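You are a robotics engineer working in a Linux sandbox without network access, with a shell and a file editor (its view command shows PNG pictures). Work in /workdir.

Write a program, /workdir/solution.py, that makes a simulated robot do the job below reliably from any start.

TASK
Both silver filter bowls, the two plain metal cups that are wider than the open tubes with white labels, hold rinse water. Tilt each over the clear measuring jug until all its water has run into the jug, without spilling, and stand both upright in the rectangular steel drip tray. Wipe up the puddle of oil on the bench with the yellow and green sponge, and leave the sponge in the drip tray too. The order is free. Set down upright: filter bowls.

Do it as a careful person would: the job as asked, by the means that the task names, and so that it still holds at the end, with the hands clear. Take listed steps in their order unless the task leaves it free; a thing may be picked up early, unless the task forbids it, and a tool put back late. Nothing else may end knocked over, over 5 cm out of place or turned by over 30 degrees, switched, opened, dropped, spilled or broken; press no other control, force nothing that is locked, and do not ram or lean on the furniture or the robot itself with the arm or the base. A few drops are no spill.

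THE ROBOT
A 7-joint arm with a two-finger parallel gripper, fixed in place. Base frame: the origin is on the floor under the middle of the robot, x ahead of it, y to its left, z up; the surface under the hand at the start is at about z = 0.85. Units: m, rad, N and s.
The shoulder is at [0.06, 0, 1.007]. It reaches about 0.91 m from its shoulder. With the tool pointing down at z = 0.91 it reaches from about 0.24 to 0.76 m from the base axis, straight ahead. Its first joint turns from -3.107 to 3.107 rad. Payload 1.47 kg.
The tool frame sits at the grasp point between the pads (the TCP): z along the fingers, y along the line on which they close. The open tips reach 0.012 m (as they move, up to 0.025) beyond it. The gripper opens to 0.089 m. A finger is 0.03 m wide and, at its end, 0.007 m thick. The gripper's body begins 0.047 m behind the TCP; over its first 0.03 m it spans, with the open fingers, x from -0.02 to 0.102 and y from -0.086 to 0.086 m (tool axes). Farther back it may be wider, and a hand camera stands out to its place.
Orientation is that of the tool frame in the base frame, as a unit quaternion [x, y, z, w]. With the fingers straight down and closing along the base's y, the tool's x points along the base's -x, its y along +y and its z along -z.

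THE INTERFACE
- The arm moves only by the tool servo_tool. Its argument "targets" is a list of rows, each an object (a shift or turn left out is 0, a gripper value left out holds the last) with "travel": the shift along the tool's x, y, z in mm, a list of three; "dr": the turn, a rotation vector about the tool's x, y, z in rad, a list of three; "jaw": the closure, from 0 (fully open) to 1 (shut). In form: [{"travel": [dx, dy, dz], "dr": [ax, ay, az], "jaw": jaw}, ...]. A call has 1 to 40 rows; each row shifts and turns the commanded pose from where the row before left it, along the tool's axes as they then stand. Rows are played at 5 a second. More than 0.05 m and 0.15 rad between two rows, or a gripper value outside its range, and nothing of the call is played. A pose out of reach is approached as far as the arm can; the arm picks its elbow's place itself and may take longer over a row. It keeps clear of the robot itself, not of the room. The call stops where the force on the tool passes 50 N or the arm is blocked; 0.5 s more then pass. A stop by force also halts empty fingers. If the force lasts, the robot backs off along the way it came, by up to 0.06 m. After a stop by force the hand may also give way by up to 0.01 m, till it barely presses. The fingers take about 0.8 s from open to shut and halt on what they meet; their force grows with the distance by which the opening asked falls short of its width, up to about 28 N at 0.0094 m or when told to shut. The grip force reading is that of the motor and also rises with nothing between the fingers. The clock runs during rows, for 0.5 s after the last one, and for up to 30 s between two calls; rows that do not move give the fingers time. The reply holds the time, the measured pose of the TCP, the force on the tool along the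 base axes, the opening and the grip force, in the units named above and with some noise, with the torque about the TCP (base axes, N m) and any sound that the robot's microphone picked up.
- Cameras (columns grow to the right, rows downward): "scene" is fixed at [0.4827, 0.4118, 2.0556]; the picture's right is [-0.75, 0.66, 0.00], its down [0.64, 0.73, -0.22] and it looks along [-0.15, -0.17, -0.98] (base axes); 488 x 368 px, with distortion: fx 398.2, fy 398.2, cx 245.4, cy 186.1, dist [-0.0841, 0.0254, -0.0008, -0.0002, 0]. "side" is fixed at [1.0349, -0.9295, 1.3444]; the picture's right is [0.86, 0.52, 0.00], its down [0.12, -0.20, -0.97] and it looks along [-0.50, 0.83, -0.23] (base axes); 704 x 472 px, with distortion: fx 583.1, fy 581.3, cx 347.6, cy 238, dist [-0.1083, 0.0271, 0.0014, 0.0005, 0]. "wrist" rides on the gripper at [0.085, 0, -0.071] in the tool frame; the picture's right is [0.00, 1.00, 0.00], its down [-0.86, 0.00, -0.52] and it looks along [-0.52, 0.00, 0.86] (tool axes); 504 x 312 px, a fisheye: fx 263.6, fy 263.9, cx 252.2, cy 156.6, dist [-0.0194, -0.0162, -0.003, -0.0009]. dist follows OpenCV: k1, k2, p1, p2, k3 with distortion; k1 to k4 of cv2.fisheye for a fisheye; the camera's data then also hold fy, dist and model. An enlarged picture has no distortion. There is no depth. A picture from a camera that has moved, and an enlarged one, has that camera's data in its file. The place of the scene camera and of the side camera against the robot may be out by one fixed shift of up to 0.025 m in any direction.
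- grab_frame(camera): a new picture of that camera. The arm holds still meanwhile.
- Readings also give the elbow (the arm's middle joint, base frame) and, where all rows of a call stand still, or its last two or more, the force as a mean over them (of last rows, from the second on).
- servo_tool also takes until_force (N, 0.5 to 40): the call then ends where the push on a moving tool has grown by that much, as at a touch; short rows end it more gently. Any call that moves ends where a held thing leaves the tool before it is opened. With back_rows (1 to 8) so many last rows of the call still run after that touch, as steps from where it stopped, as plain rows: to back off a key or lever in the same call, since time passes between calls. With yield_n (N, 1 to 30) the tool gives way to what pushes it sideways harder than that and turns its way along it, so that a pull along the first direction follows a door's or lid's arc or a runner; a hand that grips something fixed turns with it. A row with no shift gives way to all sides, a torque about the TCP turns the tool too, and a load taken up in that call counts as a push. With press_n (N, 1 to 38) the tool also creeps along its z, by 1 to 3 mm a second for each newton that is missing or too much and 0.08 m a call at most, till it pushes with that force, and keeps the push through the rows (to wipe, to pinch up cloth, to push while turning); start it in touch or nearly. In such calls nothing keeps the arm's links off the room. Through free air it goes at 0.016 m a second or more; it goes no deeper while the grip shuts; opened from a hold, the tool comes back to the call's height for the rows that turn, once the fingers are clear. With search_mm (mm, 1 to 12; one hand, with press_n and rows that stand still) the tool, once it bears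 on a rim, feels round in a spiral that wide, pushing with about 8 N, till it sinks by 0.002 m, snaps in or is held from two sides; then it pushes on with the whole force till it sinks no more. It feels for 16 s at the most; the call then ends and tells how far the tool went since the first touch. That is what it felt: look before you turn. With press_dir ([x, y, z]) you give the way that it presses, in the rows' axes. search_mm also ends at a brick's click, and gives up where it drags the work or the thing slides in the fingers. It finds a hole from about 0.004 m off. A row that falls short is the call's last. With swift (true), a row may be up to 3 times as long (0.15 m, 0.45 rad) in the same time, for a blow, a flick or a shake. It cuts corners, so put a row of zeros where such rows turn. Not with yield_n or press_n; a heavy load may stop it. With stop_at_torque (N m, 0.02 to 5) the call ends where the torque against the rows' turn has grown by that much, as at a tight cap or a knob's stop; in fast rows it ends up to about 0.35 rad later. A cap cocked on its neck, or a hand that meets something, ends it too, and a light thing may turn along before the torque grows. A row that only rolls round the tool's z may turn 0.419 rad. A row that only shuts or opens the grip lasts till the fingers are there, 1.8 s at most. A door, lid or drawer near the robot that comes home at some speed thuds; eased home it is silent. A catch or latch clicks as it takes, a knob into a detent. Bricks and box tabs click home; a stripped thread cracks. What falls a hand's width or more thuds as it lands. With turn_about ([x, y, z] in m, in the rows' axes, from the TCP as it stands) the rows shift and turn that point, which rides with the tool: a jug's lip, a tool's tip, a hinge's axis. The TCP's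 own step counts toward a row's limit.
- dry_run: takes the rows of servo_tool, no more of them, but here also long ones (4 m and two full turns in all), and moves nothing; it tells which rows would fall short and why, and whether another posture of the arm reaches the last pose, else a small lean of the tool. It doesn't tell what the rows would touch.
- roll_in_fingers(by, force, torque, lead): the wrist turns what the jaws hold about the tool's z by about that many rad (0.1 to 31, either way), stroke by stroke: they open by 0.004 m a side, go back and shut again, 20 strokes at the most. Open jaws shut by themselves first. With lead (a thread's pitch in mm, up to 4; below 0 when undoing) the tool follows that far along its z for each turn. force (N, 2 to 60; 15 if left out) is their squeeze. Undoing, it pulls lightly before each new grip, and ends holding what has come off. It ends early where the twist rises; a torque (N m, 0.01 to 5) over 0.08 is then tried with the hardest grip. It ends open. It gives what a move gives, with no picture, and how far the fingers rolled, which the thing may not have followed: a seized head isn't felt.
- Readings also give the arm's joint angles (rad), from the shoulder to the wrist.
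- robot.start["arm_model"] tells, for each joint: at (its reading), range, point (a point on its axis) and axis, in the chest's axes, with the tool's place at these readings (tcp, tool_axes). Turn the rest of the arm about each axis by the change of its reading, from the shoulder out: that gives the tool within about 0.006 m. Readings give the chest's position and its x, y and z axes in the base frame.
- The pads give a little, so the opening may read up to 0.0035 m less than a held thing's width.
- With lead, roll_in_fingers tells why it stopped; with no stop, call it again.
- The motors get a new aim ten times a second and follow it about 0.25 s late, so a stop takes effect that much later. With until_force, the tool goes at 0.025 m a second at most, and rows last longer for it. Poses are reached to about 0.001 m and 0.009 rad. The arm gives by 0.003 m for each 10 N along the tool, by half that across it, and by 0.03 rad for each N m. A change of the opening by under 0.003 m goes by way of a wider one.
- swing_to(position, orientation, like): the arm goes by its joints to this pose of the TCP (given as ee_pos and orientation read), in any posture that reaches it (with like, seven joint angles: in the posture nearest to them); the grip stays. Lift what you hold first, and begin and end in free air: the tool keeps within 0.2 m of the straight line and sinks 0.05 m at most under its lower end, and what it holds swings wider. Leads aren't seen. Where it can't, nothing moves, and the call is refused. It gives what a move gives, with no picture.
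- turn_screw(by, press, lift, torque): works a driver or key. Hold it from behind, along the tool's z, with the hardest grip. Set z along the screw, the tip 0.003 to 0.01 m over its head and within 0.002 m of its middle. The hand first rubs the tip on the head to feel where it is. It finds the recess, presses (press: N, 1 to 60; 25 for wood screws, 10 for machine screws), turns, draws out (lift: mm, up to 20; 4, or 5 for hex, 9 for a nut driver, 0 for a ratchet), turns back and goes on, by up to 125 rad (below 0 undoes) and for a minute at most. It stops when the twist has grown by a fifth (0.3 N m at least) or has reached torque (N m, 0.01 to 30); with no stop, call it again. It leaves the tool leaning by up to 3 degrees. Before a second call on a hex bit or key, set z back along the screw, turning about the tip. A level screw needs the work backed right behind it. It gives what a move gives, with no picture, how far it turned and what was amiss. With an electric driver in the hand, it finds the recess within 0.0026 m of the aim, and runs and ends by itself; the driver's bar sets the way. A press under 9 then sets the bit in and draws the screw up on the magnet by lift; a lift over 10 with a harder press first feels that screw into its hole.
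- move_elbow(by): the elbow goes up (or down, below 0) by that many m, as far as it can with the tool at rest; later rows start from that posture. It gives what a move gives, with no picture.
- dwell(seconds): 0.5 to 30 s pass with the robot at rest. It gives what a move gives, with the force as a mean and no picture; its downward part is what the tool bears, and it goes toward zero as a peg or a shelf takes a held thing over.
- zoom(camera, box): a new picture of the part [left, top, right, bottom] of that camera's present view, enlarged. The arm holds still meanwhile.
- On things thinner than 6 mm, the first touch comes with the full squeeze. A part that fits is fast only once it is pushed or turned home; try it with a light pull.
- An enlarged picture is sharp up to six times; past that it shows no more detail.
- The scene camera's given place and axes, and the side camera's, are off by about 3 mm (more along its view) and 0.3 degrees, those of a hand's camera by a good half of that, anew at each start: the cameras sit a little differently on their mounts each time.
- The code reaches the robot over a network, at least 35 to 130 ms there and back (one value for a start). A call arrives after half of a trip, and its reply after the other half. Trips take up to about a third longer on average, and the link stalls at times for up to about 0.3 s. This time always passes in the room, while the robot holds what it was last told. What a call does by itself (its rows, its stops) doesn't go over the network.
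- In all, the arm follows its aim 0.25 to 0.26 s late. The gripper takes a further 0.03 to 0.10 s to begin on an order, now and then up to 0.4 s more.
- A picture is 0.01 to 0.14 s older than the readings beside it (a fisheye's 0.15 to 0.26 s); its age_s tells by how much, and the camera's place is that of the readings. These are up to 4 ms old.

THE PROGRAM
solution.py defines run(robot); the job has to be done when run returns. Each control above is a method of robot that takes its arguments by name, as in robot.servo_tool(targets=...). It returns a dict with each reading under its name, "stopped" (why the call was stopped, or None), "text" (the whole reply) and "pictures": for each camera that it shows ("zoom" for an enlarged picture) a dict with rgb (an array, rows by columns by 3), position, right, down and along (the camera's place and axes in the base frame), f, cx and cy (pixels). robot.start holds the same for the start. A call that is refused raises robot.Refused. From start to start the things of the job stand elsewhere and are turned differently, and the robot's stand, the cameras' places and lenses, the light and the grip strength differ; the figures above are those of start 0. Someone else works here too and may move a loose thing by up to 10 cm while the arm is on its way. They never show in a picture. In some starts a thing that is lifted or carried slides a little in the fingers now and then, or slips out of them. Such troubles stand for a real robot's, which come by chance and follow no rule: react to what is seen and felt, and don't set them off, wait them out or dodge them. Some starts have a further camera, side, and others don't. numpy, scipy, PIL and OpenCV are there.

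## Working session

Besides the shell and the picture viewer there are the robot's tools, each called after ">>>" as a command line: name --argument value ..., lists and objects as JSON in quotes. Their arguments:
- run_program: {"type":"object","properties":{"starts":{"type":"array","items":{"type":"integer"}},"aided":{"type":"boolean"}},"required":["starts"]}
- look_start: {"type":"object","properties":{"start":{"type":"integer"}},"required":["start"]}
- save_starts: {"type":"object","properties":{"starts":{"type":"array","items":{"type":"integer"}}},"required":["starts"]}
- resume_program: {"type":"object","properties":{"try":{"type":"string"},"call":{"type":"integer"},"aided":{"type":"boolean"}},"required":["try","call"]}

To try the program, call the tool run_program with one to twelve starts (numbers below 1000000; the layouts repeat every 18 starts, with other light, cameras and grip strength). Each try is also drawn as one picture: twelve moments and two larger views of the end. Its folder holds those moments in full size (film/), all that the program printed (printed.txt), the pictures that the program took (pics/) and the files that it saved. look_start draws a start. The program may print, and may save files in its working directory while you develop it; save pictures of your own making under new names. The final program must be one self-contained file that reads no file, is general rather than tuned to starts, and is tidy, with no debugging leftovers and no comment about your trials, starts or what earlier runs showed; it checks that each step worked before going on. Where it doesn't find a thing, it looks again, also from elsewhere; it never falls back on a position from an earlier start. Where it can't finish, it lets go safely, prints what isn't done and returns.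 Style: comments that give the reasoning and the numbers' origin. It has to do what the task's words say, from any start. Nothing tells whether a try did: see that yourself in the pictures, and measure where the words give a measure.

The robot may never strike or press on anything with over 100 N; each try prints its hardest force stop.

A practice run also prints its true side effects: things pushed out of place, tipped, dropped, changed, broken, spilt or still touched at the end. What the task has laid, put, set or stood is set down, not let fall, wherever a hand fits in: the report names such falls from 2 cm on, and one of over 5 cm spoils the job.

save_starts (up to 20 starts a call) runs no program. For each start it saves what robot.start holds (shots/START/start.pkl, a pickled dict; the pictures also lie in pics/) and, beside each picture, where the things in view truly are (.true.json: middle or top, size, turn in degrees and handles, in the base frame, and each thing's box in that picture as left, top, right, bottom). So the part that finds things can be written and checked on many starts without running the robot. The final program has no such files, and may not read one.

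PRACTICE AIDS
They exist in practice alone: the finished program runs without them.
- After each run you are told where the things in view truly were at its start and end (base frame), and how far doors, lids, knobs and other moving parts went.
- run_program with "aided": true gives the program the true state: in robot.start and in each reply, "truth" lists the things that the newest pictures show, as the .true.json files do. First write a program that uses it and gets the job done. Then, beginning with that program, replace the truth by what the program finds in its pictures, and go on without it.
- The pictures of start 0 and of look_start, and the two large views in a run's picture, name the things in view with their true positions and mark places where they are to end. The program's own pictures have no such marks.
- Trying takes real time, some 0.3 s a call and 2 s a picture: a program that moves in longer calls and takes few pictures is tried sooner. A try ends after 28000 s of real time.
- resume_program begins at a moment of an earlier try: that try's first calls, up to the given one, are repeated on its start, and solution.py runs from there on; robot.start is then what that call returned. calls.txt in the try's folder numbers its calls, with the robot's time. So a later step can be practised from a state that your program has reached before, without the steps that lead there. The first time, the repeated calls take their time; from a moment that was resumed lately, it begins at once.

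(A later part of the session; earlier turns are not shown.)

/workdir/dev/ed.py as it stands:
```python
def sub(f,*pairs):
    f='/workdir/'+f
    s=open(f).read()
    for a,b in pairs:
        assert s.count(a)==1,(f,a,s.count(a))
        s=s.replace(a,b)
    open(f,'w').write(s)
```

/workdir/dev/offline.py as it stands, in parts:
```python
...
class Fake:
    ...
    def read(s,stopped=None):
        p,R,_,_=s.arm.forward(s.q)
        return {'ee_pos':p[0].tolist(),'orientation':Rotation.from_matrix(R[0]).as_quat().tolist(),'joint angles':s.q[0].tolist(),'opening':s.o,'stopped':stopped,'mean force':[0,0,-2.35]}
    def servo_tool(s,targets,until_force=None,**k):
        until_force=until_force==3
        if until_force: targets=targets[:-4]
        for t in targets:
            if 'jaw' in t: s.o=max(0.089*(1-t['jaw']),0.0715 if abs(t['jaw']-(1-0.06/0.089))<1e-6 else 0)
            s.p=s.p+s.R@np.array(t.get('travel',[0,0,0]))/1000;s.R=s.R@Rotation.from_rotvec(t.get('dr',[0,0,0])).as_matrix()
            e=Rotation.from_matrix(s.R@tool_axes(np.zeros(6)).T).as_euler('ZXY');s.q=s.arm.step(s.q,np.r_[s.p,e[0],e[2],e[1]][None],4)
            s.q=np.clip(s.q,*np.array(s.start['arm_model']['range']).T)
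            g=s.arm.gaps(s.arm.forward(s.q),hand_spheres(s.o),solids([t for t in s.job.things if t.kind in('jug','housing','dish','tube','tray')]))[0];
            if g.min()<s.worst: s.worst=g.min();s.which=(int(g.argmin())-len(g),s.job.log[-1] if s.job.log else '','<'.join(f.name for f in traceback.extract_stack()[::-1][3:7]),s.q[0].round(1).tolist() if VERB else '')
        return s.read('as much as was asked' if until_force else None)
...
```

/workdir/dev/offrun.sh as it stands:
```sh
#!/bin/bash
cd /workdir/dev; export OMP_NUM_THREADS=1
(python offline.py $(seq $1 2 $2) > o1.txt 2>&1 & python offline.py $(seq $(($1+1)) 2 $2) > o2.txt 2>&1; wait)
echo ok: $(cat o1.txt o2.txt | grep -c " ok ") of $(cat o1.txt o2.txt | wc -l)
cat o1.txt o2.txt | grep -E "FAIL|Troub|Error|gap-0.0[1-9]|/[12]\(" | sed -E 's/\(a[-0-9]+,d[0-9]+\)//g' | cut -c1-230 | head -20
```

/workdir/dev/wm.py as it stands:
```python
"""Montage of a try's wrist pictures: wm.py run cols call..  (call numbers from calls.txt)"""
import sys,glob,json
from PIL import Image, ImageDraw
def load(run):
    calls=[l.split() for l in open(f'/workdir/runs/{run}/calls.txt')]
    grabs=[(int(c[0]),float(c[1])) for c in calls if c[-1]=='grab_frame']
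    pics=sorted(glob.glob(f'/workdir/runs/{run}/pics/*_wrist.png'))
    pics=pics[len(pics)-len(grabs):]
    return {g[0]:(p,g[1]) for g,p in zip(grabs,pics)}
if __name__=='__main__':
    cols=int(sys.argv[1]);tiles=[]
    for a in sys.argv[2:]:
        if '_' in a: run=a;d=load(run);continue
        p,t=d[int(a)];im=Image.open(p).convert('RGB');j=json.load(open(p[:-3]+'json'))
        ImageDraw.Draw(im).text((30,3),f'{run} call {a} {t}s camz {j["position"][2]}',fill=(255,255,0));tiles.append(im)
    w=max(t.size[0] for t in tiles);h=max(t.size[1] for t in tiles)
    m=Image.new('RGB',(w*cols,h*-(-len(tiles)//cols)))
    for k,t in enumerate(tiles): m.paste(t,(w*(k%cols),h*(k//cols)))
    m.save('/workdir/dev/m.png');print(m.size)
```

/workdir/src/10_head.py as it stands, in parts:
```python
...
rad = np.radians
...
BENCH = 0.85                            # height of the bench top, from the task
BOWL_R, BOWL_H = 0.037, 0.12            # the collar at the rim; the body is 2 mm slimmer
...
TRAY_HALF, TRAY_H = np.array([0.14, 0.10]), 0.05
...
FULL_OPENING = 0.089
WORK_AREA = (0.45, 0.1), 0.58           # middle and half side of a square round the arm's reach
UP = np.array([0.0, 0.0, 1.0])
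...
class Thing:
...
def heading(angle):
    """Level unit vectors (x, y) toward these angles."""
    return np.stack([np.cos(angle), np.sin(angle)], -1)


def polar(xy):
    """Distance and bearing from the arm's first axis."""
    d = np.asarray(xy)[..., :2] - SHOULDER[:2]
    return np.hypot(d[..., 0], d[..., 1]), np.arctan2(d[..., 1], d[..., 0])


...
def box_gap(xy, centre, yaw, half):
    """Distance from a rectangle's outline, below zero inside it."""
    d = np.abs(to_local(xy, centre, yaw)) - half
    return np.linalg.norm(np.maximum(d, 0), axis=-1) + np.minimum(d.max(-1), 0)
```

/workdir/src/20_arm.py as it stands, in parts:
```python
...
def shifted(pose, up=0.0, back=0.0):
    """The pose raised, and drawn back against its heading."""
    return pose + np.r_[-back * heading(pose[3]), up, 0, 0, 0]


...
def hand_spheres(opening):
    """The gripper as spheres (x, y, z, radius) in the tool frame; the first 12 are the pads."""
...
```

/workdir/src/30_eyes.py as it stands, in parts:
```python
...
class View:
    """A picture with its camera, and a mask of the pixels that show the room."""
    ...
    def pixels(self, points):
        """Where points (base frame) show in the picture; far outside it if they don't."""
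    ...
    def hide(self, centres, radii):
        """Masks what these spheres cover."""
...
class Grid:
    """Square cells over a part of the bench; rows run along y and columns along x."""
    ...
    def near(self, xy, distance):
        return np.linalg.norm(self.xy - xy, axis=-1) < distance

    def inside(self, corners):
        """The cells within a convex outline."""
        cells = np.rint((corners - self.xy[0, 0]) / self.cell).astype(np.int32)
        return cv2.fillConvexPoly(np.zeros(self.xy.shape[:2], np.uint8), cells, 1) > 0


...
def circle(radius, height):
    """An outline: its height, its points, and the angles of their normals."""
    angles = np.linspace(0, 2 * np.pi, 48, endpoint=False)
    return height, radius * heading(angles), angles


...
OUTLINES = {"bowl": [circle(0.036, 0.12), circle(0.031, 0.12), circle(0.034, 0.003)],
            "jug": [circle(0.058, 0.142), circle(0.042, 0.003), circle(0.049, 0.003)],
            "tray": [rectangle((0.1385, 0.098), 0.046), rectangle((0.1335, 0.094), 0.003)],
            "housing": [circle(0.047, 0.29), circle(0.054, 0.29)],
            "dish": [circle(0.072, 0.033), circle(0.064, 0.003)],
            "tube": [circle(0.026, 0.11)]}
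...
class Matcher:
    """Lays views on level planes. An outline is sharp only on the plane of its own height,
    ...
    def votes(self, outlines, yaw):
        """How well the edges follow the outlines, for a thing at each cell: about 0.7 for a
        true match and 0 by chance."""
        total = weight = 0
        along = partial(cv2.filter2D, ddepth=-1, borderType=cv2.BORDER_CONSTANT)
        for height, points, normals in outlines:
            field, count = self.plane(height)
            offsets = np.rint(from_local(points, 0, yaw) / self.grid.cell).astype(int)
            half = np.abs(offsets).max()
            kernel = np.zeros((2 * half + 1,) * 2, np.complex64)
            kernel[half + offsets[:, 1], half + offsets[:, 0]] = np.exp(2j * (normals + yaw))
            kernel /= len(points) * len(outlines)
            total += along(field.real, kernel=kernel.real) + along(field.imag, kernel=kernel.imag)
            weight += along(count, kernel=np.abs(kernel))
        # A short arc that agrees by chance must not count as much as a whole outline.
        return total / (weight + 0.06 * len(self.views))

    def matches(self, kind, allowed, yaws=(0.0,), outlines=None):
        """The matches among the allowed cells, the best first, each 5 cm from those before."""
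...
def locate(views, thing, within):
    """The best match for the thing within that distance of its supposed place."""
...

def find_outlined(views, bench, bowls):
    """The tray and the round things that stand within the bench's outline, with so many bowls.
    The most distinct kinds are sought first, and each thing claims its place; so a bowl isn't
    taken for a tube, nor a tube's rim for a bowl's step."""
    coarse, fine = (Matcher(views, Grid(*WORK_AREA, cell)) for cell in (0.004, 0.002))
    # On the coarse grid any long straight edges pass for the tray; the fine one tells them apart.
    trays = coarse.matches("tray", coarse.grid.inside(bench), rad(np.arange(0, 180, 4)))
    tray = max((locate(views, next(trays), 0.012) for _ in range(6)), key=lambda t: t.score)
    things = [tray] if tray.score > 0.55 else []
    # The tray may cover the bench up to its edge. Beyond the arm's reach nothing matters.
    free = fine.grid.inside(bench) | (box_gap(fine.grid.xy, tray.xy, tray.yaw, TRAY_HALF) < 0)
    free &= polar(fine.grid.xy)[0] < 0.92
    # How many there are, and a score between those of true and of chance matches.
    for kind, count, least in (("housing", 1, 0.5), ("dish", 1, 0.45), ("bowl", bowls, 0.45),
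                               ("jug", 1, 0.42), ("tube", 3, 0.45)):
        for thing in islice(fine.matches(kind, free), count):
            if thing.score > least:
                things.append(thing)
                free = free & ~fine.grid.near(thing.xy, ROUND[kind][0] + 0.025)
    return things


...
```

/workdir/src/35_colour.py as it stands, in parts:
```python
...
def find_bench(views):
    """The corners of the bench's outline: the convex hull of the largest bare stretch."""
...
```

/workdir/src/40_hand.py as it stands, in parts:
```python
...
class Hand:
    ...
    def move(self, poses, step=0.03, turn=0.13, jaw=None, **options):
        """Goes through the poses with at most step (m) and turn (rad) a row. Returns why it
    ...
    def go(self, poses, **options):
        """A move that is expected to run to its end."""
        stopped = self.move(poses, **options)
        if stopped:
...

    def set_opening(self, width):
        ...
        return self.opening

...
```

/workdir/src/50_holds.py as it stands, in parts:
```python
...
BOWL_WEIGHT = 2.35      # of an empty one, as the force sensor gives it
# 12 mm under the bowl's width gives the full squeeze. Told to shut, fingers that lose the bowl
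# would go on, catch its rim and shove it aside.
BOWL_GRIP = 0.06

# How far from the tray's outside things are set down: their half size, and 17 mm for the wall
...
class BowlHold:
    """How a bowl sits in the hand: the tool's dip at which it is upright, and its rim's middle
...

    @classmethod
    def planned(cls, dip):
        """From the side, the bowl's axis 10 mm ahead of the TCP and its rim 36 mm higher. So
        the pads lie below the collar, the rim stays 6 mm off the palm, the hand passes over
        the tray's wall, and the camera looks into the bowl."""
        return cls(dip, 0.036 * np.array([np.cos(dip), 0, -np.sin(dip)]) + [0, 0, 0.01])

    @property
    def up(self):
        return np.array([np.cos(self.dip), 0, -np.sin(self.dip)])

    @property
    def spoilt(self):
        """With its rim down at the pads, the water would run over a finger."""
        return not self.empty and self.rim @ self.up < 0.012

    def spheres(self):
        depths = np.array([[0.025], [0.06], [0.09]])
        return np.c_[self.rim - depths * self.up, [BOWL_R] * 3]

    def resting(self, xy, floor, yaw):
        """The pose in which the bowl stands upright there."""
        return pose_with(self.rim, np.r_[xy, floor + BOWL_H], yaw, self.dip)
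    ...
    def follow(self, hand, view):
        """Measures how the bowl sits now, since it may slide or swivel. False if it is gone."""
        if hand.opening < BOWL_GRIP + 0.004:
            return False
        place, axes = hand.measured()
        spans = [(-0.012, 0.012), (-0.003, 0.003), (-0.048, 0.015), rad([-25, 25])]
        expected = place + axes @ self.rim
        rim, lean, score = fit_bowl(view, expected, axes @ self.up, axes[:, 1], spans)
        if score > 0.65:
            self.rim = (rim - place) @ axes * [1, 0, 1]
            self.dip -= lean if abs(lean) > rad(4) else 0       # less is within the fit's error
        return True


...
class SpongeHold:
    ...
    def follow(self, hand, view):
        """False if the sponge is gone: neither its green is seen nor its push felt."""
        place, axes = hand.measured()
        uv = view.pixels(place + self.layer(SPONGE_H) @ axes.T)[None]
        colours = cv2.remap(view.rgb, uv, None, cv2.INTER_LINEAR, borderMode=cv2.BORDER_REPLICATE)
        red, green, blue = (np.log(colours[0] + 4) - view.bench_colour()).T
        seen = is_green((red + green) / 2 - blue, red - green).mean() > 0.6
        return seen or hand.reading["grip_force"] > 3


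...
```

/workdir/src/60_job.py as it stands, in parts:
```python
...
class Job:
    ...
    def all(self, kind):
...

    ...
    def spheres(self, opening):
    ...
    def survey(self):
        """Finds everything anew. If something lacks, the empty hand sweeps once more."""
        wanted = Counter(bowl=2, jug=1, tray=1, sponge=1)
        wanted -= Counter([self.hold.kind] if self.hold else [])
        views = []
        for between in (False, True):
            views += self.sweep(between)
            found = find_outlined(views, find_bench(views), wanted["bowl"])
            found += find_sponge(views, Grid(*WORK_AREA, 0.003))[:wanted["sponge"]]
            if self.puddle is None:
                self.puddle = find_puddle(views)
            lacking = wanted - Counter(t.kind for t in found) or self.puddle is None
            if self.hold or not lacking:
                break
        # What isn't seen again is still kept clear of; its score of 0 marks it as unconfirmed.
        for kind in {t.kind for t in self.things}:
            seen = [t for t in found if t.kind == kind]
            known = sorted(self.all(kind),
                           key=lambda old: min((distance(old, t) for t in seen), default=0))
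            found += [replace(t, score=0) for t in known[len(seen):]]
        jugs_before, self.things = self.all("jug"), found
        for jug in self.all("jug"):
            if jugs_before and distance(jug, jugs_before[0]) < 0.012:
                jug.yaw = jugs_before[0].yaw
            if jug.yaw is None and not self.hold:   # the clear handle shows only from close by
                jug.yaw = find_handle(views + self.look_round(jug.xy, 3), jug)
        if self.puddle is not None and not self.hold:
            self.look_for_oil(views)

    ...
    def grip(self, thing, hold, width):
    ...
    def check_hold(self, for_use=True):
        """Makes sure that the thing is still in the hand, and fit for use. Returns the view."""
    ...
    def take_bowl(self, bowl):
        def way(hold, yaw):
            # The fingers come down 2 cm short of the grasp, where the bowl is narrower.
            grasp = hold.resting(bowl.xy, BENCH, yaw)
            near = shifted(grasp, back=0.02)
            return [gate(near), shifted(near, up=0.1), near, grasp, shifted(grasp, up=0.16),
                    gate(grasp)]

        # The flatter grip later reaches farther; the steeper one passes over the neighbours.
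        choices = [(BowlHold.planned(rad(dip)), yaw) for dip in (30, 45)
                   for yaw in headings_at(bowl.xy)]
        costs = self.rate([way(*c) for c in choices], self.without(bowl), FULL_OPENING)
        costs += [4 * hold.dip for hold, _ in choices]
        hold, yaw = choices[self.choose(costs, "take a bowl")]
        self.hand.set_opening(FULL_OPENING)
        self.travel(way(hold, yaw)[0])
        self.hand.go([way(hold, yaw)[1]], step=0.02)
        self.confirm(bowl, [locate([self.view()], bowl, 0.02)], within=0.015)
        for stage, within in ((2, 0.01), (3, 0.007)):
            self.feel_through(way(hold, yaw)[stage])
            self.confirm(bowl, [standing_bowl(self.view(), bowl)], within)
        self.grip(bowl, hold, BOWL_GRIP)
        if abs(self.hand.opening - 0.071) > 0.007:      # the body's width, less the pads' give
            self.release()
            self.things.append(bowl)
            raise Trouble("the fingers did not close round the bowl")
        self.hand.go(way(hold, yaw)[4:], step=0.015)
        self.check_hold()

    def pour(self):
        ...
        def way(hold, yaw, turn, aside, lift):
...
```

>>> resume_program --try "020_start85" --call 278 --aided true

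```text
start 85: the program ran to its end; ended at 540 s after 89 calls; force stops 0; side effects: none; picture: runs/031_start85/film.png
truly, at the start (base frame, m): filter bowl middle [0.411, 0.238, 0.91], turned -175.0 degrees; measuring jug middle [0.484, 0.041, 0.922], turned -22.0 degrees; drip tray top [0.75, -0.191, 0.854], turned -42.0 degrees; filter bowl middle [0.254, 0.347, 0.91], turned 21.0 degrees; sponge middle [0.474, 0.361, 0.866]
truly, at the end (base frame, m): filter bowl middle [0.801, -0.169, 0.914], turned -19.0 degrees; measuring jug middle [0.484, 0.041, 0.922], turned -22.0 degrees; drip tray top [0.75, -0.191, 0.854], turned -42.0 degrees; filter bowl middle [0.256, 0.34, 0.91], turned 21.0 degrees; sponge middle [0.705, -0.165, 0.87]; nut middle [0.425, 0.482, 0.868], turned -5.0 degrees; nut middle [0.399, 0.509, 0.868], turned -45.0 degrees; steel parts dish middle [0.417, 0.502, 0.871], turned -45.0 degrees; nut middle [0.426, 0.51, 0.868], turned -25.0 degrees; microfibre cloth middle [0.25, 0.644, 0.853], its own corners [[0.101, 0.639, 0.853], [0.249, 0.498, 0.853], [0.392, 0.647, 0.853], [0.244, 0.788, 0.854]], 100% lying open; ultrasonic bath power button middle [0.457, 0.691, 0.876], slid to -0.0 (shut 0.0, open 0.002); tare key middle [0.661, 0.442, 0.872], slid to -0.0 (shut 0.0, open 0.002); ultrasonic bath timer knob middle [0.409, 0.73, 0.882], turned to 0.0 degrees (shut 0.0, open 270.0)
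truly, parts that move: ultrasonic bath power button slides from 0 (shut) to 2 (open) mm: -0 at the start, -0 to -0 on the way, -0 at the end; tare key slides from 0 (shut) to 2 (open) mm: -0 at the start, -0 to -0 on the way, -0 at the end; ultrasonic bath timer knob turns from 0 (shut) to 270 (open) degrees: 0 at the start, 0 to 0 on the way, 0 at the end
grip z 0.1 o 0.072 g 10.8 F 0.2  | on z 4.4 o 0.072 g 11.4 F -3.5  | [0.254, 0.349, 0.915] tilt 0
again z 19.0 o 0.072 g 14.3 F -3.7 stopped in row 7: the force on the tool  | [0.254, 0.348, 0.912] tilt 1
[0.254, 0.348, 0.91] tilt 0
grip45 z 45.1 o 0.0719 g 14.0 F -0.1  | lift z 146.8 o 0.0719 g 13.4 F -3.8  | [0.254, 0.348, 1.012] tilt 0
grip46 z 45.0 o 0.0721 g 13.7 F 0.2  | lift z 146.1 o 0.0721 g 13.7 F -4.5  | [0.255, 0.349, 1.011] tilt 1
grip46.5 z 46.0 o 0.072 g 13.6 F -1.1  | lift z 146.2 o 0.072 g 13.6 F -2.7  | [0.255, 0.35, 1.01] tilt 0
grip47 z 47.3 o 0.072 g 14.7 F -0.4  | lift z 147.9 o 0.072 g 13.8 F -3.4  | [0.255, 0.349, 1.011] tilt 0
grip47.5 z 48.2 o 0.0721 g 14.2 F 0.4  | lift z 129.7 o 0.0669 g 0.1 F 0.4 stopped in row 7: the held thing left th | [0.253, 0.334, 0.91] tilt 0
grip48 z 46.8 o 0.0717 g 14.3 F 0.2  | lift z 148.0 o 0.0717 g 13.9 F -4.6  | [0.253, 0.336, 1.011] tilt 0
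grip48.5 z 47.5 o 0.072 g 14.1 F 0.1  | lift z 146.7 o 0.072 g 14.4 F -3.2  | [0.253, 0.338, 1.01] tilt 0
grip49 z 49.2 o 0.0722 g 14.1 F -0.7  | lift z 151.4 o 0.0722 g 13.7 F -3.9  | [0.255, 0.339, 1.012] tilt 0
grip50 z 49.2 o 0.0718 g 13.4 F 0.4  | lift z 150.1 o 0.0718 g 14.3 F -3.7  | [0.256, 0.339, 1.011] tilt 1
grip51 z 51.3 o 0.0716 g 13.3 F 0.5  | lift z 149.5 o 0.0716 g 13.5 F -3.5  | [0.255, 0.34, 1.008] tilt 0
```

```bash
cd /workdir && cp dev/solution_029.py solution.py
```

```text
(no output)
```

```bash
cd /workdir && python - <<'EOF'
import sys; sys.path.insert(0,'dev')
from ed import sub
sub('src/50_holds.py',
('''# 12 mm under the bowl's width gives the full squeeze. Told to shut, fingers that lose the bowl
# would go on, catch its rim and shove it aside.
BOWL_GRIP = 0.06
''','''# The squeeze grows by 3 N for each mm under the bowl's width of 0.072. Fingers that come off its
# rim snap in: at the full squeeze with 0.13 J, where 0.04 J topple it. So it is lifted with half
# that force, which stores a quarter, and gets the full squeeze only for the pour.
BOWL_LIFT_GRIP, BOWL_POUR_GRIP = 0.068, 0.06
'''),
('''        if hand.opening < BOWL_GRIP + 0.004:
''','''        if not hand.squeezes:
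'''),
('''        return seen or hand.reading["grip_force"] > 3
''','''        return seen or hand.squeezes
'''))
sub('src/40_hand.py',
('''    @property
    def joints(self):
''','''    @property
    def squeezes(self):
        """Fingers that stand apart with nothing between them read under 1 N."""
        return self.reading["grip_force"] > 3

    @property
    def joints(self):
'''))
sub('src/60_job.py',
('''        self.grip(bowl, hold, BOWL_GRIP)
        if abs(self.hand.opening - 0.071) > 0.007:      # the body's width, less the pads' give
''','''        self.grip(bowl, hold, BOWL_LIFT_GRIP)
        if not self.hand.squeezes or self.hand.opening > 2 * BOWL_R + 0.004:
'''),
('''        self.hand.go(way(hold, yaw)[4:], step=0.015)
        self.check_hold()
''','''        self.lift_bowl(way(hold, yaw)[4:])

    def lift_bowl(self, poses):
        """The first 5 mm take up the bowl's weight of about 3.7 N. If that is felt once more,
        the bowl has slipped and been caught again: the hand stops and looks how it sits."""
        for _ in range(3):
            self.hand.go([shifted(self.hand.pose, up=0.005)])
            stopped = self.hand.move(poses, step=0.015, until_force=2.5)
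            self.check_hold()
            if not stopped:
                break
        self.hand.set_opening(BOWL_POUR_GRIP)
'''))
EOF
cat > dev/replay.py <<'EOF'
"""Views from a try's saved pictures."""
import warnings;warnings.simplefilter("ignore")
import glob,json,sys
from PIL import Image
exec(''.join(open(f).read() for f in sorted(glob.glob('/workdir/src/*.py'))))
from wm import load
def view_of(path,opening=0.089,hold=None):
    p=json.load(open(path[:-3]+'json'));p['rgb']=np.array(Image.open(path).convert('RGB'))
    v=View(p)
    cam=np.array([[0,1,0],[-0.857,0,-0.515],[-0.515,0,0.857]])
    axes=v.axes.T@cam;place=v.place-axes@[0.085,0,-0.071]
    s=np.r_[hand_spheres(opening),hold.spheres() if hold else np.zeros((0,4))]
    s=np.delete(s,np.s_[18:31],0)
    v.hide(place+s[:,:3]@axes.T,1.4*s[:,3]);v.tcp=place;v.tool=axes
    return v
EOF
cd dev && cat > t30.py <<'EOF'
from replay import *
d=load('029_start96')
jug=Thing('jug',np.array([0.557,-0.022])-0.012*heading(rad(61)))
for n in (213,336,397):
    v=view_of(d[n][0],0.072,BowlHold.planned(rad(30)))
    g=Grid(jug.xy,0.19,0.002)
    ms=list(islice(Matcher([v],g).matches('jug',g.near(jug.xy,0.12)),3))
    print(n,[(np.round(1000*(m.xy-jug.xy)).tolist(),round(float(m.score),2)) for m in ms])
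ns=[n for n in d if n>422];print(ns)
vs=[view_of(d[n][0]) for n in ns]
for sel in (vs[:10],vs[:19]):
    f=find_outlined(sel,find_bench(sel),2)
    print([(t.kind,t.xy.round(3).tolist(),round(float(t.score),2)) for t in f])
    m=Matcher(sel,Grid(np.array([0.72,-0.25]),0.2,0.002))
    print('  bowls',[(t.xy.round(3).tolist(),round(float(t.score),2)) for t in islice(m.matches('bowl',m.grid.near([0.72,-0.25],0.15)),4)])
EOF
OMP_NUM_THREADS=1 python t30.py
```

```text
213 [([0.0, -6.0], 0.87), ([-72.0, 8.0], 0.57), ([0.0, 114.0], 0.41)]
336 [([2.0, 4.0], 0.73), ([-100.0, 34.0], 0.73), ([-80.0, -24.0], 0.65)]
397 [([0.0, -6.0], 0.9), ([-84.0, 18.0], 0.6), ([-58.0, 64.0], 0.59)]
[431, 436, 439, 442, 448, 451, 454, 457, 460, 466, 471, 474, 477, 483, 486, 489, 492, 495, 498, 501, 504, 513]
[('tray', [0.754, -0.21], 0.59), ('housing', [0.776, 0.156], 1.0), ('dish', [0.422, 0.51], 0.74), ('bowl', [0.66, -0.242], 0.62), ('bowl', [0.73, -0.304], 0.52), ('jug', [0.554, -0.032], 0.6), ('tube', [0.978, -0.054], 1.01), ('tube', [0.87, -0.032], 0.98), ('tube', [0.95, 0.044], 0.48)]
  bowls [([0.66, -0.242], 0.61), ([0.73, -0.304], 0.52), ([0.756, -0.178], 0.2), ([0.796, -0.218], 0.17)]
[('housing', [0.776, 0.156], 0.99), ('dish', [0.422, 0.51], 0.72), ('jug', [0.554, -0.032], 0.57), ('tube', [0.978, -0.054], 1.07), ('tube', [0.87, -0.032], 0.95)]
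  bowls [([0.66, -0.242], 0.58), ([0.73, -0.302], 0.57), ([0.756, -0.18], 0.19), ([0.794, -0.218], 0.17)]
```

```bash
cd /workdir/dev && cat > t31.py <<'EOF'
from replay import *
d=load('029_start96')
ns=[n for n in d if n>422]
vs=[view_of(d[n][0]) for n in ns]
tr=Thing('tray',np.array([0.754,-0.214]),rad(46))
for sel in (vs[:10],vs[:19]):
    print('at truth',locate(sel,tr,0.012))
    b=find_bench(sel);c=Matcher(sel,Grid(*WORK_AREA,0.004))
    print(' inside',c.grid.inside(b)[c.grid.near(tr.xy,0.003)], [(t.xy.round(2).tolist(),round(float(t.score),2),round(float(locate(sel,t,0.012).score),2)) for t in islice(c.matches('tray',c.grid.inside(b),rad(np.arange(0,180,4))),6)])
v=view_of(d[336][0],0.072,BowlHold.planned(rad(30)))
im=(v.rgb*(0.55+0.45*v.free[...,None])).astype(np.uint8).copy()
jug=np.array([0.557,-0.022])-0.012*heading(rad(61))
for off,col in (([-0.1,0.034],(255,0,0)),([0.002,0.004],(0,255,0))):
    for h,pts,_ in OUTLINES['jug']:
        for u in v.pixels(np.c_[jug+off+pts,np.full(len(pts),BENCH+h)]): cv2.circle(im,tuple(int(x) for x in u),1,col,-1)
Image.fromarray(np.vstack([np.hstack([im,vs[4].rgb.astype(np.uint8)]),np.hstack([vs[5].rgb,vs[3].rgb]).astype(np.uint8)])).save('m.png')
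EOF
OMP_NUM_THREADS=1 python t31.py
```

```text
at truth Thing(kind='tray', xy=array([ 0.756, -0.212]), yaw=np.float64(0.8377580409572782), score=np.float32(0.62682974))
 inside [False False] [([0.23, 0.66], 0.73, 0.44), ([0.69, 0.6], 0.69, 0.48), ([0.28, 0.66], 0.68, 0.37), ([0.75, -0.2], 0.59, 0.59), ([0.74, 0.6], 0.54, 0.49), ([0.79, -0.18], 0.5, 0.38)]
at truth Thing(kind='tray', xy=array([ 0.758, -0.214]), yaw=np.float64(0.8203047484373349), score=np.float32(0.6297198))
 inside [False False] [([0.23, 0.66], 0.75, 0.46), ([0.28, 0.66], 0.68, 0.4), ([0.68, 0.6], 0.66, 0.49), ([0.77, -0.2], 0.55, 0.43), ([0.74, 0.6], 0.52, 0.46), ([0.82, -0.15], 0.49, 0.38)]
```

View /workdir/dev/m.png

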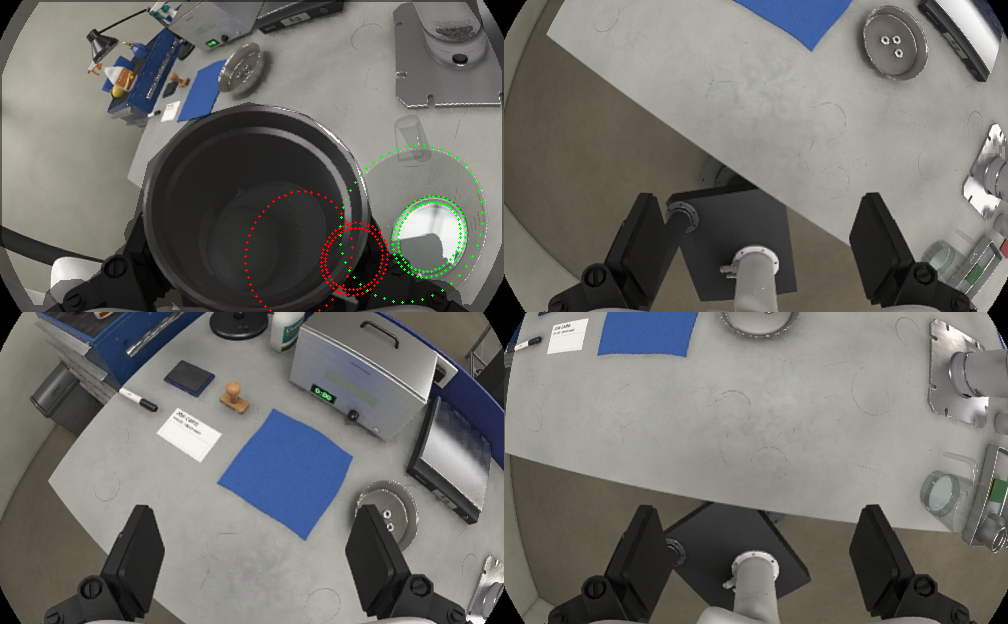

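```bash
cd /workdir && python - <<'EOF'
import sys; sys.path.insert(0,'dev')
from ed import sub
sub('src/30_eyes.py',
('''        # A short arc that agrees by chance must not count as much as a whole outline.
        return total / (weight + 0.06 * len(self.views))
''','''        # A short arc may agree by chance: it counts less, and under a third of the outline not
        # at all.
        return (weight > 0.33) * total / (weight + 0.06 * len(self.views))
'''),
('''    # On the coarse grid any long straight edges pass for the tray; the fine one tells them apart.
    trays = coarse.matches("tray", coarse.grid.inside(bench), rad(np.arange(0, 180, 4)))
    tray = max((locate(views, next(trays), 0.012) for _ in range(6)), key=lambda t: t.score)
    things = [tray] if tray.score > 0.55 else []
    # The tray may cover the bench up to its edge. Beyond the arm's reach nothing matters.
    free = fine.grid.inside(bench) | (box_gap(fine.grid.xy, tray.xy, tray.yaw, TRAY_HALF) < 0)
    free &= polar(fine.grid.xy)[0] < 0.92
''','''    # The tray may cover the bench up to its edge, and so lie outside its bare outline.
    beside = ndimage.distance_transform_edt(~coarse.grid.inside(bench)) * coarse.grid.cell
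    allowed = (beside < TRAY_HALF[0]) & (polar(coarse.grid.xy)[0] < REACH)
    # On the coarse grid any long straight edges pass for the tray; the fine one tells them apart.
    trays = coarse.matches("tray", allowed, rad(np.arange(0, 180, 4)))
    tray = max((locate(views, next(trays), 0.012) for _ in range(8)), key=lambda t: t.score)
    things = [tray] if tray.score > 0.55 else []
    free = fine.grid.inside(bench) | (box_gap(fine.grid.xy, tray.xy, tray.yaw, TRAY_HALF) < 0)
    free &= polar(fine.grid.xy)[0] < REACH
'''))
sub('src/10_head.py',
('''WORK_AREA = ''','''REACH = 0.92                            # from the first axis; nothing farther out matters
WORK_AREA = '''))
EOF
cd dev && cat > t32.py <<'EOF'
from replay import *
import os
def truth(start):
    f=sorted(glob.glob(f'/workdir/shots/{start%18}/pics/*scene.true.json'))[0]
    d=json.load(open(f));d=d if isinstance(d,list) else next(v for v in d.values() if isinstance(v,list))
    t=[t for t in d if t['name']=='drip tray'][0]
    return np.array(t.get('top',t.get('centre'))[:2])
runs=sorted(os.path.basename(r) for p in('019','020','029') for r in glob.glob(f'/workdir/runs/{p}_*'))
for run in runs[int(sys.argv[1])::2]:
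    d=load(run);ns=list(d);xy=truth(int(run.split('start')[1]));out=run
    z=[json.load(open(d[n][0][:-3]+'json'))['position'][2] for n in ns]
    last=max(k for k in range(len(ns)) if z[k]<1.12)+1
    for sel in (ns[:10],ns[last:last+10]):
        vs=[view_of(d[n][0]) for n in sel];b=find_bench(vs);c=Matcher(vs,Grid(*WORK_AREA,0.004))
        beside=ndimage.distance_transform_edt(~c.grid.inside(b))*c.grid.cell
        ms=[locate(vs,t,0.012) for t in islice(c.matches('tray',(beside<0.14)&(polar(c.grid.xy)[0]<REACH),rad(np.arange(0,180,4))),8)]
        true=[(k,m.score) for k,m in enumerate(ms) if np.linalg.norm(m.xy-xy)<0.015]
        false=max(m.score for m in ms if np.linalg.norm(m.xy-xy)>=0.015)
        out+=f" | in{1000*cv2.pointPolygonTest(b,tuple(map(float,xy)),True):4.0f} "+(f"#{true[0][0]} {true[0][1]:.2f}" if true else 'MISS')+f" f{false:.2f}"
    print(out,flush=True)
EOF
export OMP_NUM_THREADS=1; (python t32.py 0 > o1.txt 2>&1 & python t32.py 1 > o2.txt 2>&1; wait); sort o1.txt o2.txt; python t30.py 2>&1 | cut -c1-260
```

```text
019_start72 | in 103 #0 0.96 f0.50 | in 103 #1 0.78 f0.48
019_start73 | in 123 #0 0.98 f0.68 | in 124 #0 0.86 f0.64
019_start74 | in 130 #0 1.09 f0.59 | in 111 #0 0.92 f0.56
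019_start75 | in 134 #0 0.89 f0.64 | in 132 #0 0.74 f0.42
019_start76 | in 102 #0 0.96 f0.65 | in  72 #0 0.83 f0.56
019_start77 | in  95 #0 0.99 f0.63 | in  96 #0 0.82 f0.56
019_start78 | in -14 #0 0.76 f0.46 | in 145 #3 0.52 f0.48
019_start79 | in 120 #0 1.04 f0.76 | in 117 #0 0.80 f0.48
019_start80 | in 105 #0 0.98 f0.67 | in 105 #1 0.79 f0.52
020_start81 | in 115 #0 0.97 f0.58 | in 107 #0 0.79 f0.54
020_start82 | in 138 #0 0.90 f0.65 | in 133 #0 0.72 f0.50
020_start83 | in 128 #0 1.13 f0.67 | in 124 #0 0.96 f0.63
020_start84 | in 108 #0 1.08 f0.72 | in  95 #0 0.93 f0.63
020_start85 | in 135 #0 1.00 f0.64 | in 135 #0 0.91 f0.55
020_start86 | in 105 #0 0.86 f0.57 | in  94 #2 0.71 f0.50
020_start87 | in  99 #0 0.96 f0.59 | in  93 #0 0.73 f0.45
020_start88 | in 142 #0 1.04 f0.66 | in 142 #0 0.71 f0.46
020_start89 | in 148 #0 1.00 f0.68 | in 148 #0 0.90 f0.61
029_start90 | in 142 #0 1.00 f0.61 | in 105 #0 0.83 f0.51
029_start91 | in 119 #0 0.93 f0.66 | in 119 #1 0.84 f0.62
029_start92 | in 130 #0 1.09 f0.64 | in 115 #0 0.89 f0.54
029_start93 | in 129 #0 0.83 f0.59 | in 129 #0 0.72 f0.43
029_start94 | in 105 #0 0.96 f0.66 | in  77 #0 0.75 f0.58
029_start95 | in  96 #0 1.03 f0.78 | in  79 #0 0.92 f0.62
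029_start96 | in -11 #0 0.84 f0.48 | in -11 #0 0.63 f0.56
029_start97 | in 118 #0 0.97 f0.70 | in 119 #0 0.86 f0.63
029_start98 | in 105 #0 0.96 f0.66 | in 108 #1 0.78 f0.52
213 [([0.0, -6.0], 0.87), ([80.0, 44.0], 0.23), ([-4.0, -90.0], 0.22)]
336 [([2.0, 4.0], 0.73), ([-44.0, -16.0], 0.33), ([114.0, -34.0], 0.3)]
397 [([0.0, -6.0], 0.9), ([90.0, 58.0], 0.33), ([116.0, 10.0], 0.27)]
[431, 436, 439, 442, 448, 451, 454, 457, 460, 466, 471, 474, 477, 483, 486, 489, 492, 495, 498, 501, 504, 513]
[('tray', [0.756, -0.212], 0.63), ('housing', [0.776, 0.156], 1.0), ('dish', [0.422, 0.51], 0.74), ('bowl', [0.66, -0.242], 0.62), ('bowl', [0.73, -0.304], 0.52), ('jug', [0.554, -0.032], 0.6), ('tube', [0.978, -0.054], 1.01), ('tube', [0.87, -0.032], 0.98), (
  bowls [([0.66, -0.242], 0.61), ([0.73, -0.304], 0.52), ([0.756, -0.178], 0.2), ([0.796, -0.218], 0.17)]
[('tray', [0.758, -0.214], 0.63), ('housing', [0.776, 0.156], 0.99), ('dish', [0.422, 0.51], 0.72), ('bowl', [0.66, -0.242], 0.58), ('bowl', [0.73, -0.302], 0.57), ('jug', [0.554, -0.032], 0.57), ('tube', [0.978, -0.054], 1.07), ('tube', [0.87, -0.032], 0.95)]
  bowls [([0.66, -0.242], 0.58), ([0.73, -0.302], 0.57), ([0.756, -0.18], 0.19), ([0.794, -0.218], 0.17)]
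```

```bash
cd /workdir && python - <<'EOF'
import sys; sys.path.insert(0,'dev')
from ed import sub
sub('src/30_eyes.py',
('''def find_outlined(views, bench, bowls):
''','''def find_outlined(views, bench, bowls, known_trays):
'''),
('''    # On the coarse grid any long straight''','''    for tray in known_trays:    # once filled it is less distinct; a move takes it 0.1 m at most
        allowed &= coarse.grid.near(tray.xy, 0.15)
    # On the coarse grid any long straight'''))
sub('src/60_job.py',
('''find_outlined(views, find_bench(views), wanted["bowl"])''','''find_outlined(views, find_bench(views), wanted["bowl"], self.all("tray"))'''))
sub('dev/offline.py',("0.0715 if abs(t['jaw']-(1-0.06/0.089))<1e-6 else 0","0.0715 if min(abs(t['jaw']-(1-w/0.089)) for w in(0.06,0.068))<1e-6 else 0"),
("'opening':s.o,","'opening':s.o,'grip_force':14,"))
EOF
python dev/build.py dev/aided.py && timeout 500 dev/offrun.sh 0 5
```

```text
unused: []
1505 lines
ok: 6 of 6
```

```bash
cd /workdir && ls && ls src dev && wc -l src/*.py solution.py && ls runs | tail -20
```

```text
dev
pics
runs
shots
solution.py
src
src_aided
src_fwd
start0
dev:
__pycache__
a.txt
aided.py
b.txt
build.py
collect.py
collect2.py
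colpos.py
common.py
data.py
dbg.py
ed.py
ends.py
faults.py
ikcmp.py
lg.py
lib.py
m.png
m2.png
mast.py
meas.py
mlib.py
mont.py
moved.py
o1.txt
o2.txt
offline.py
offrun.sh
pourtest.tpl
probe.py
recm.py
replay.py
scene_a.png
scene_b.png
sheet.py
sheet2.py
sheet3.py
side.png
slip.py
slip2.py
slip3.py
solution_019.py
solution_029.py
summ.sh
t1.py
t10.py
t11.py
t12.py
t13.py
t14.py
t15.py
t16.py
t17.py
t18.py
t19.py
t2.py
t20.py
t21.py
t22.py
t3.py
t30.py
t31.py
t32.py
t4.py
t5.py
t6.py
t7.py
t8.py
t9.py
top_a.png
top_b.png
why.py
wm.py

src:
10_head.py
20_arm.py
30_eyes.py
35_colour.py
40_hand.py
50_holds.py
60_job.py
    96 src/10_head.py
   209 src/20_arm.py
   264 src/30_eyes.py
    77 src/35_colour.py
   134 src/40_hand.py
   173 src/50_holds.py
   477 src/60_job.py
  1505 solution.py
  2935 total
024_start85
025_start85
026_start85
027_start85
028_start58
028_start66
028_start72
028_start85
028_start89
029_start90
029_start91
029_start92
029_start93
029_start94
029_start95
029_start96
029_start97
029_start98
030_start85
031_start85
```

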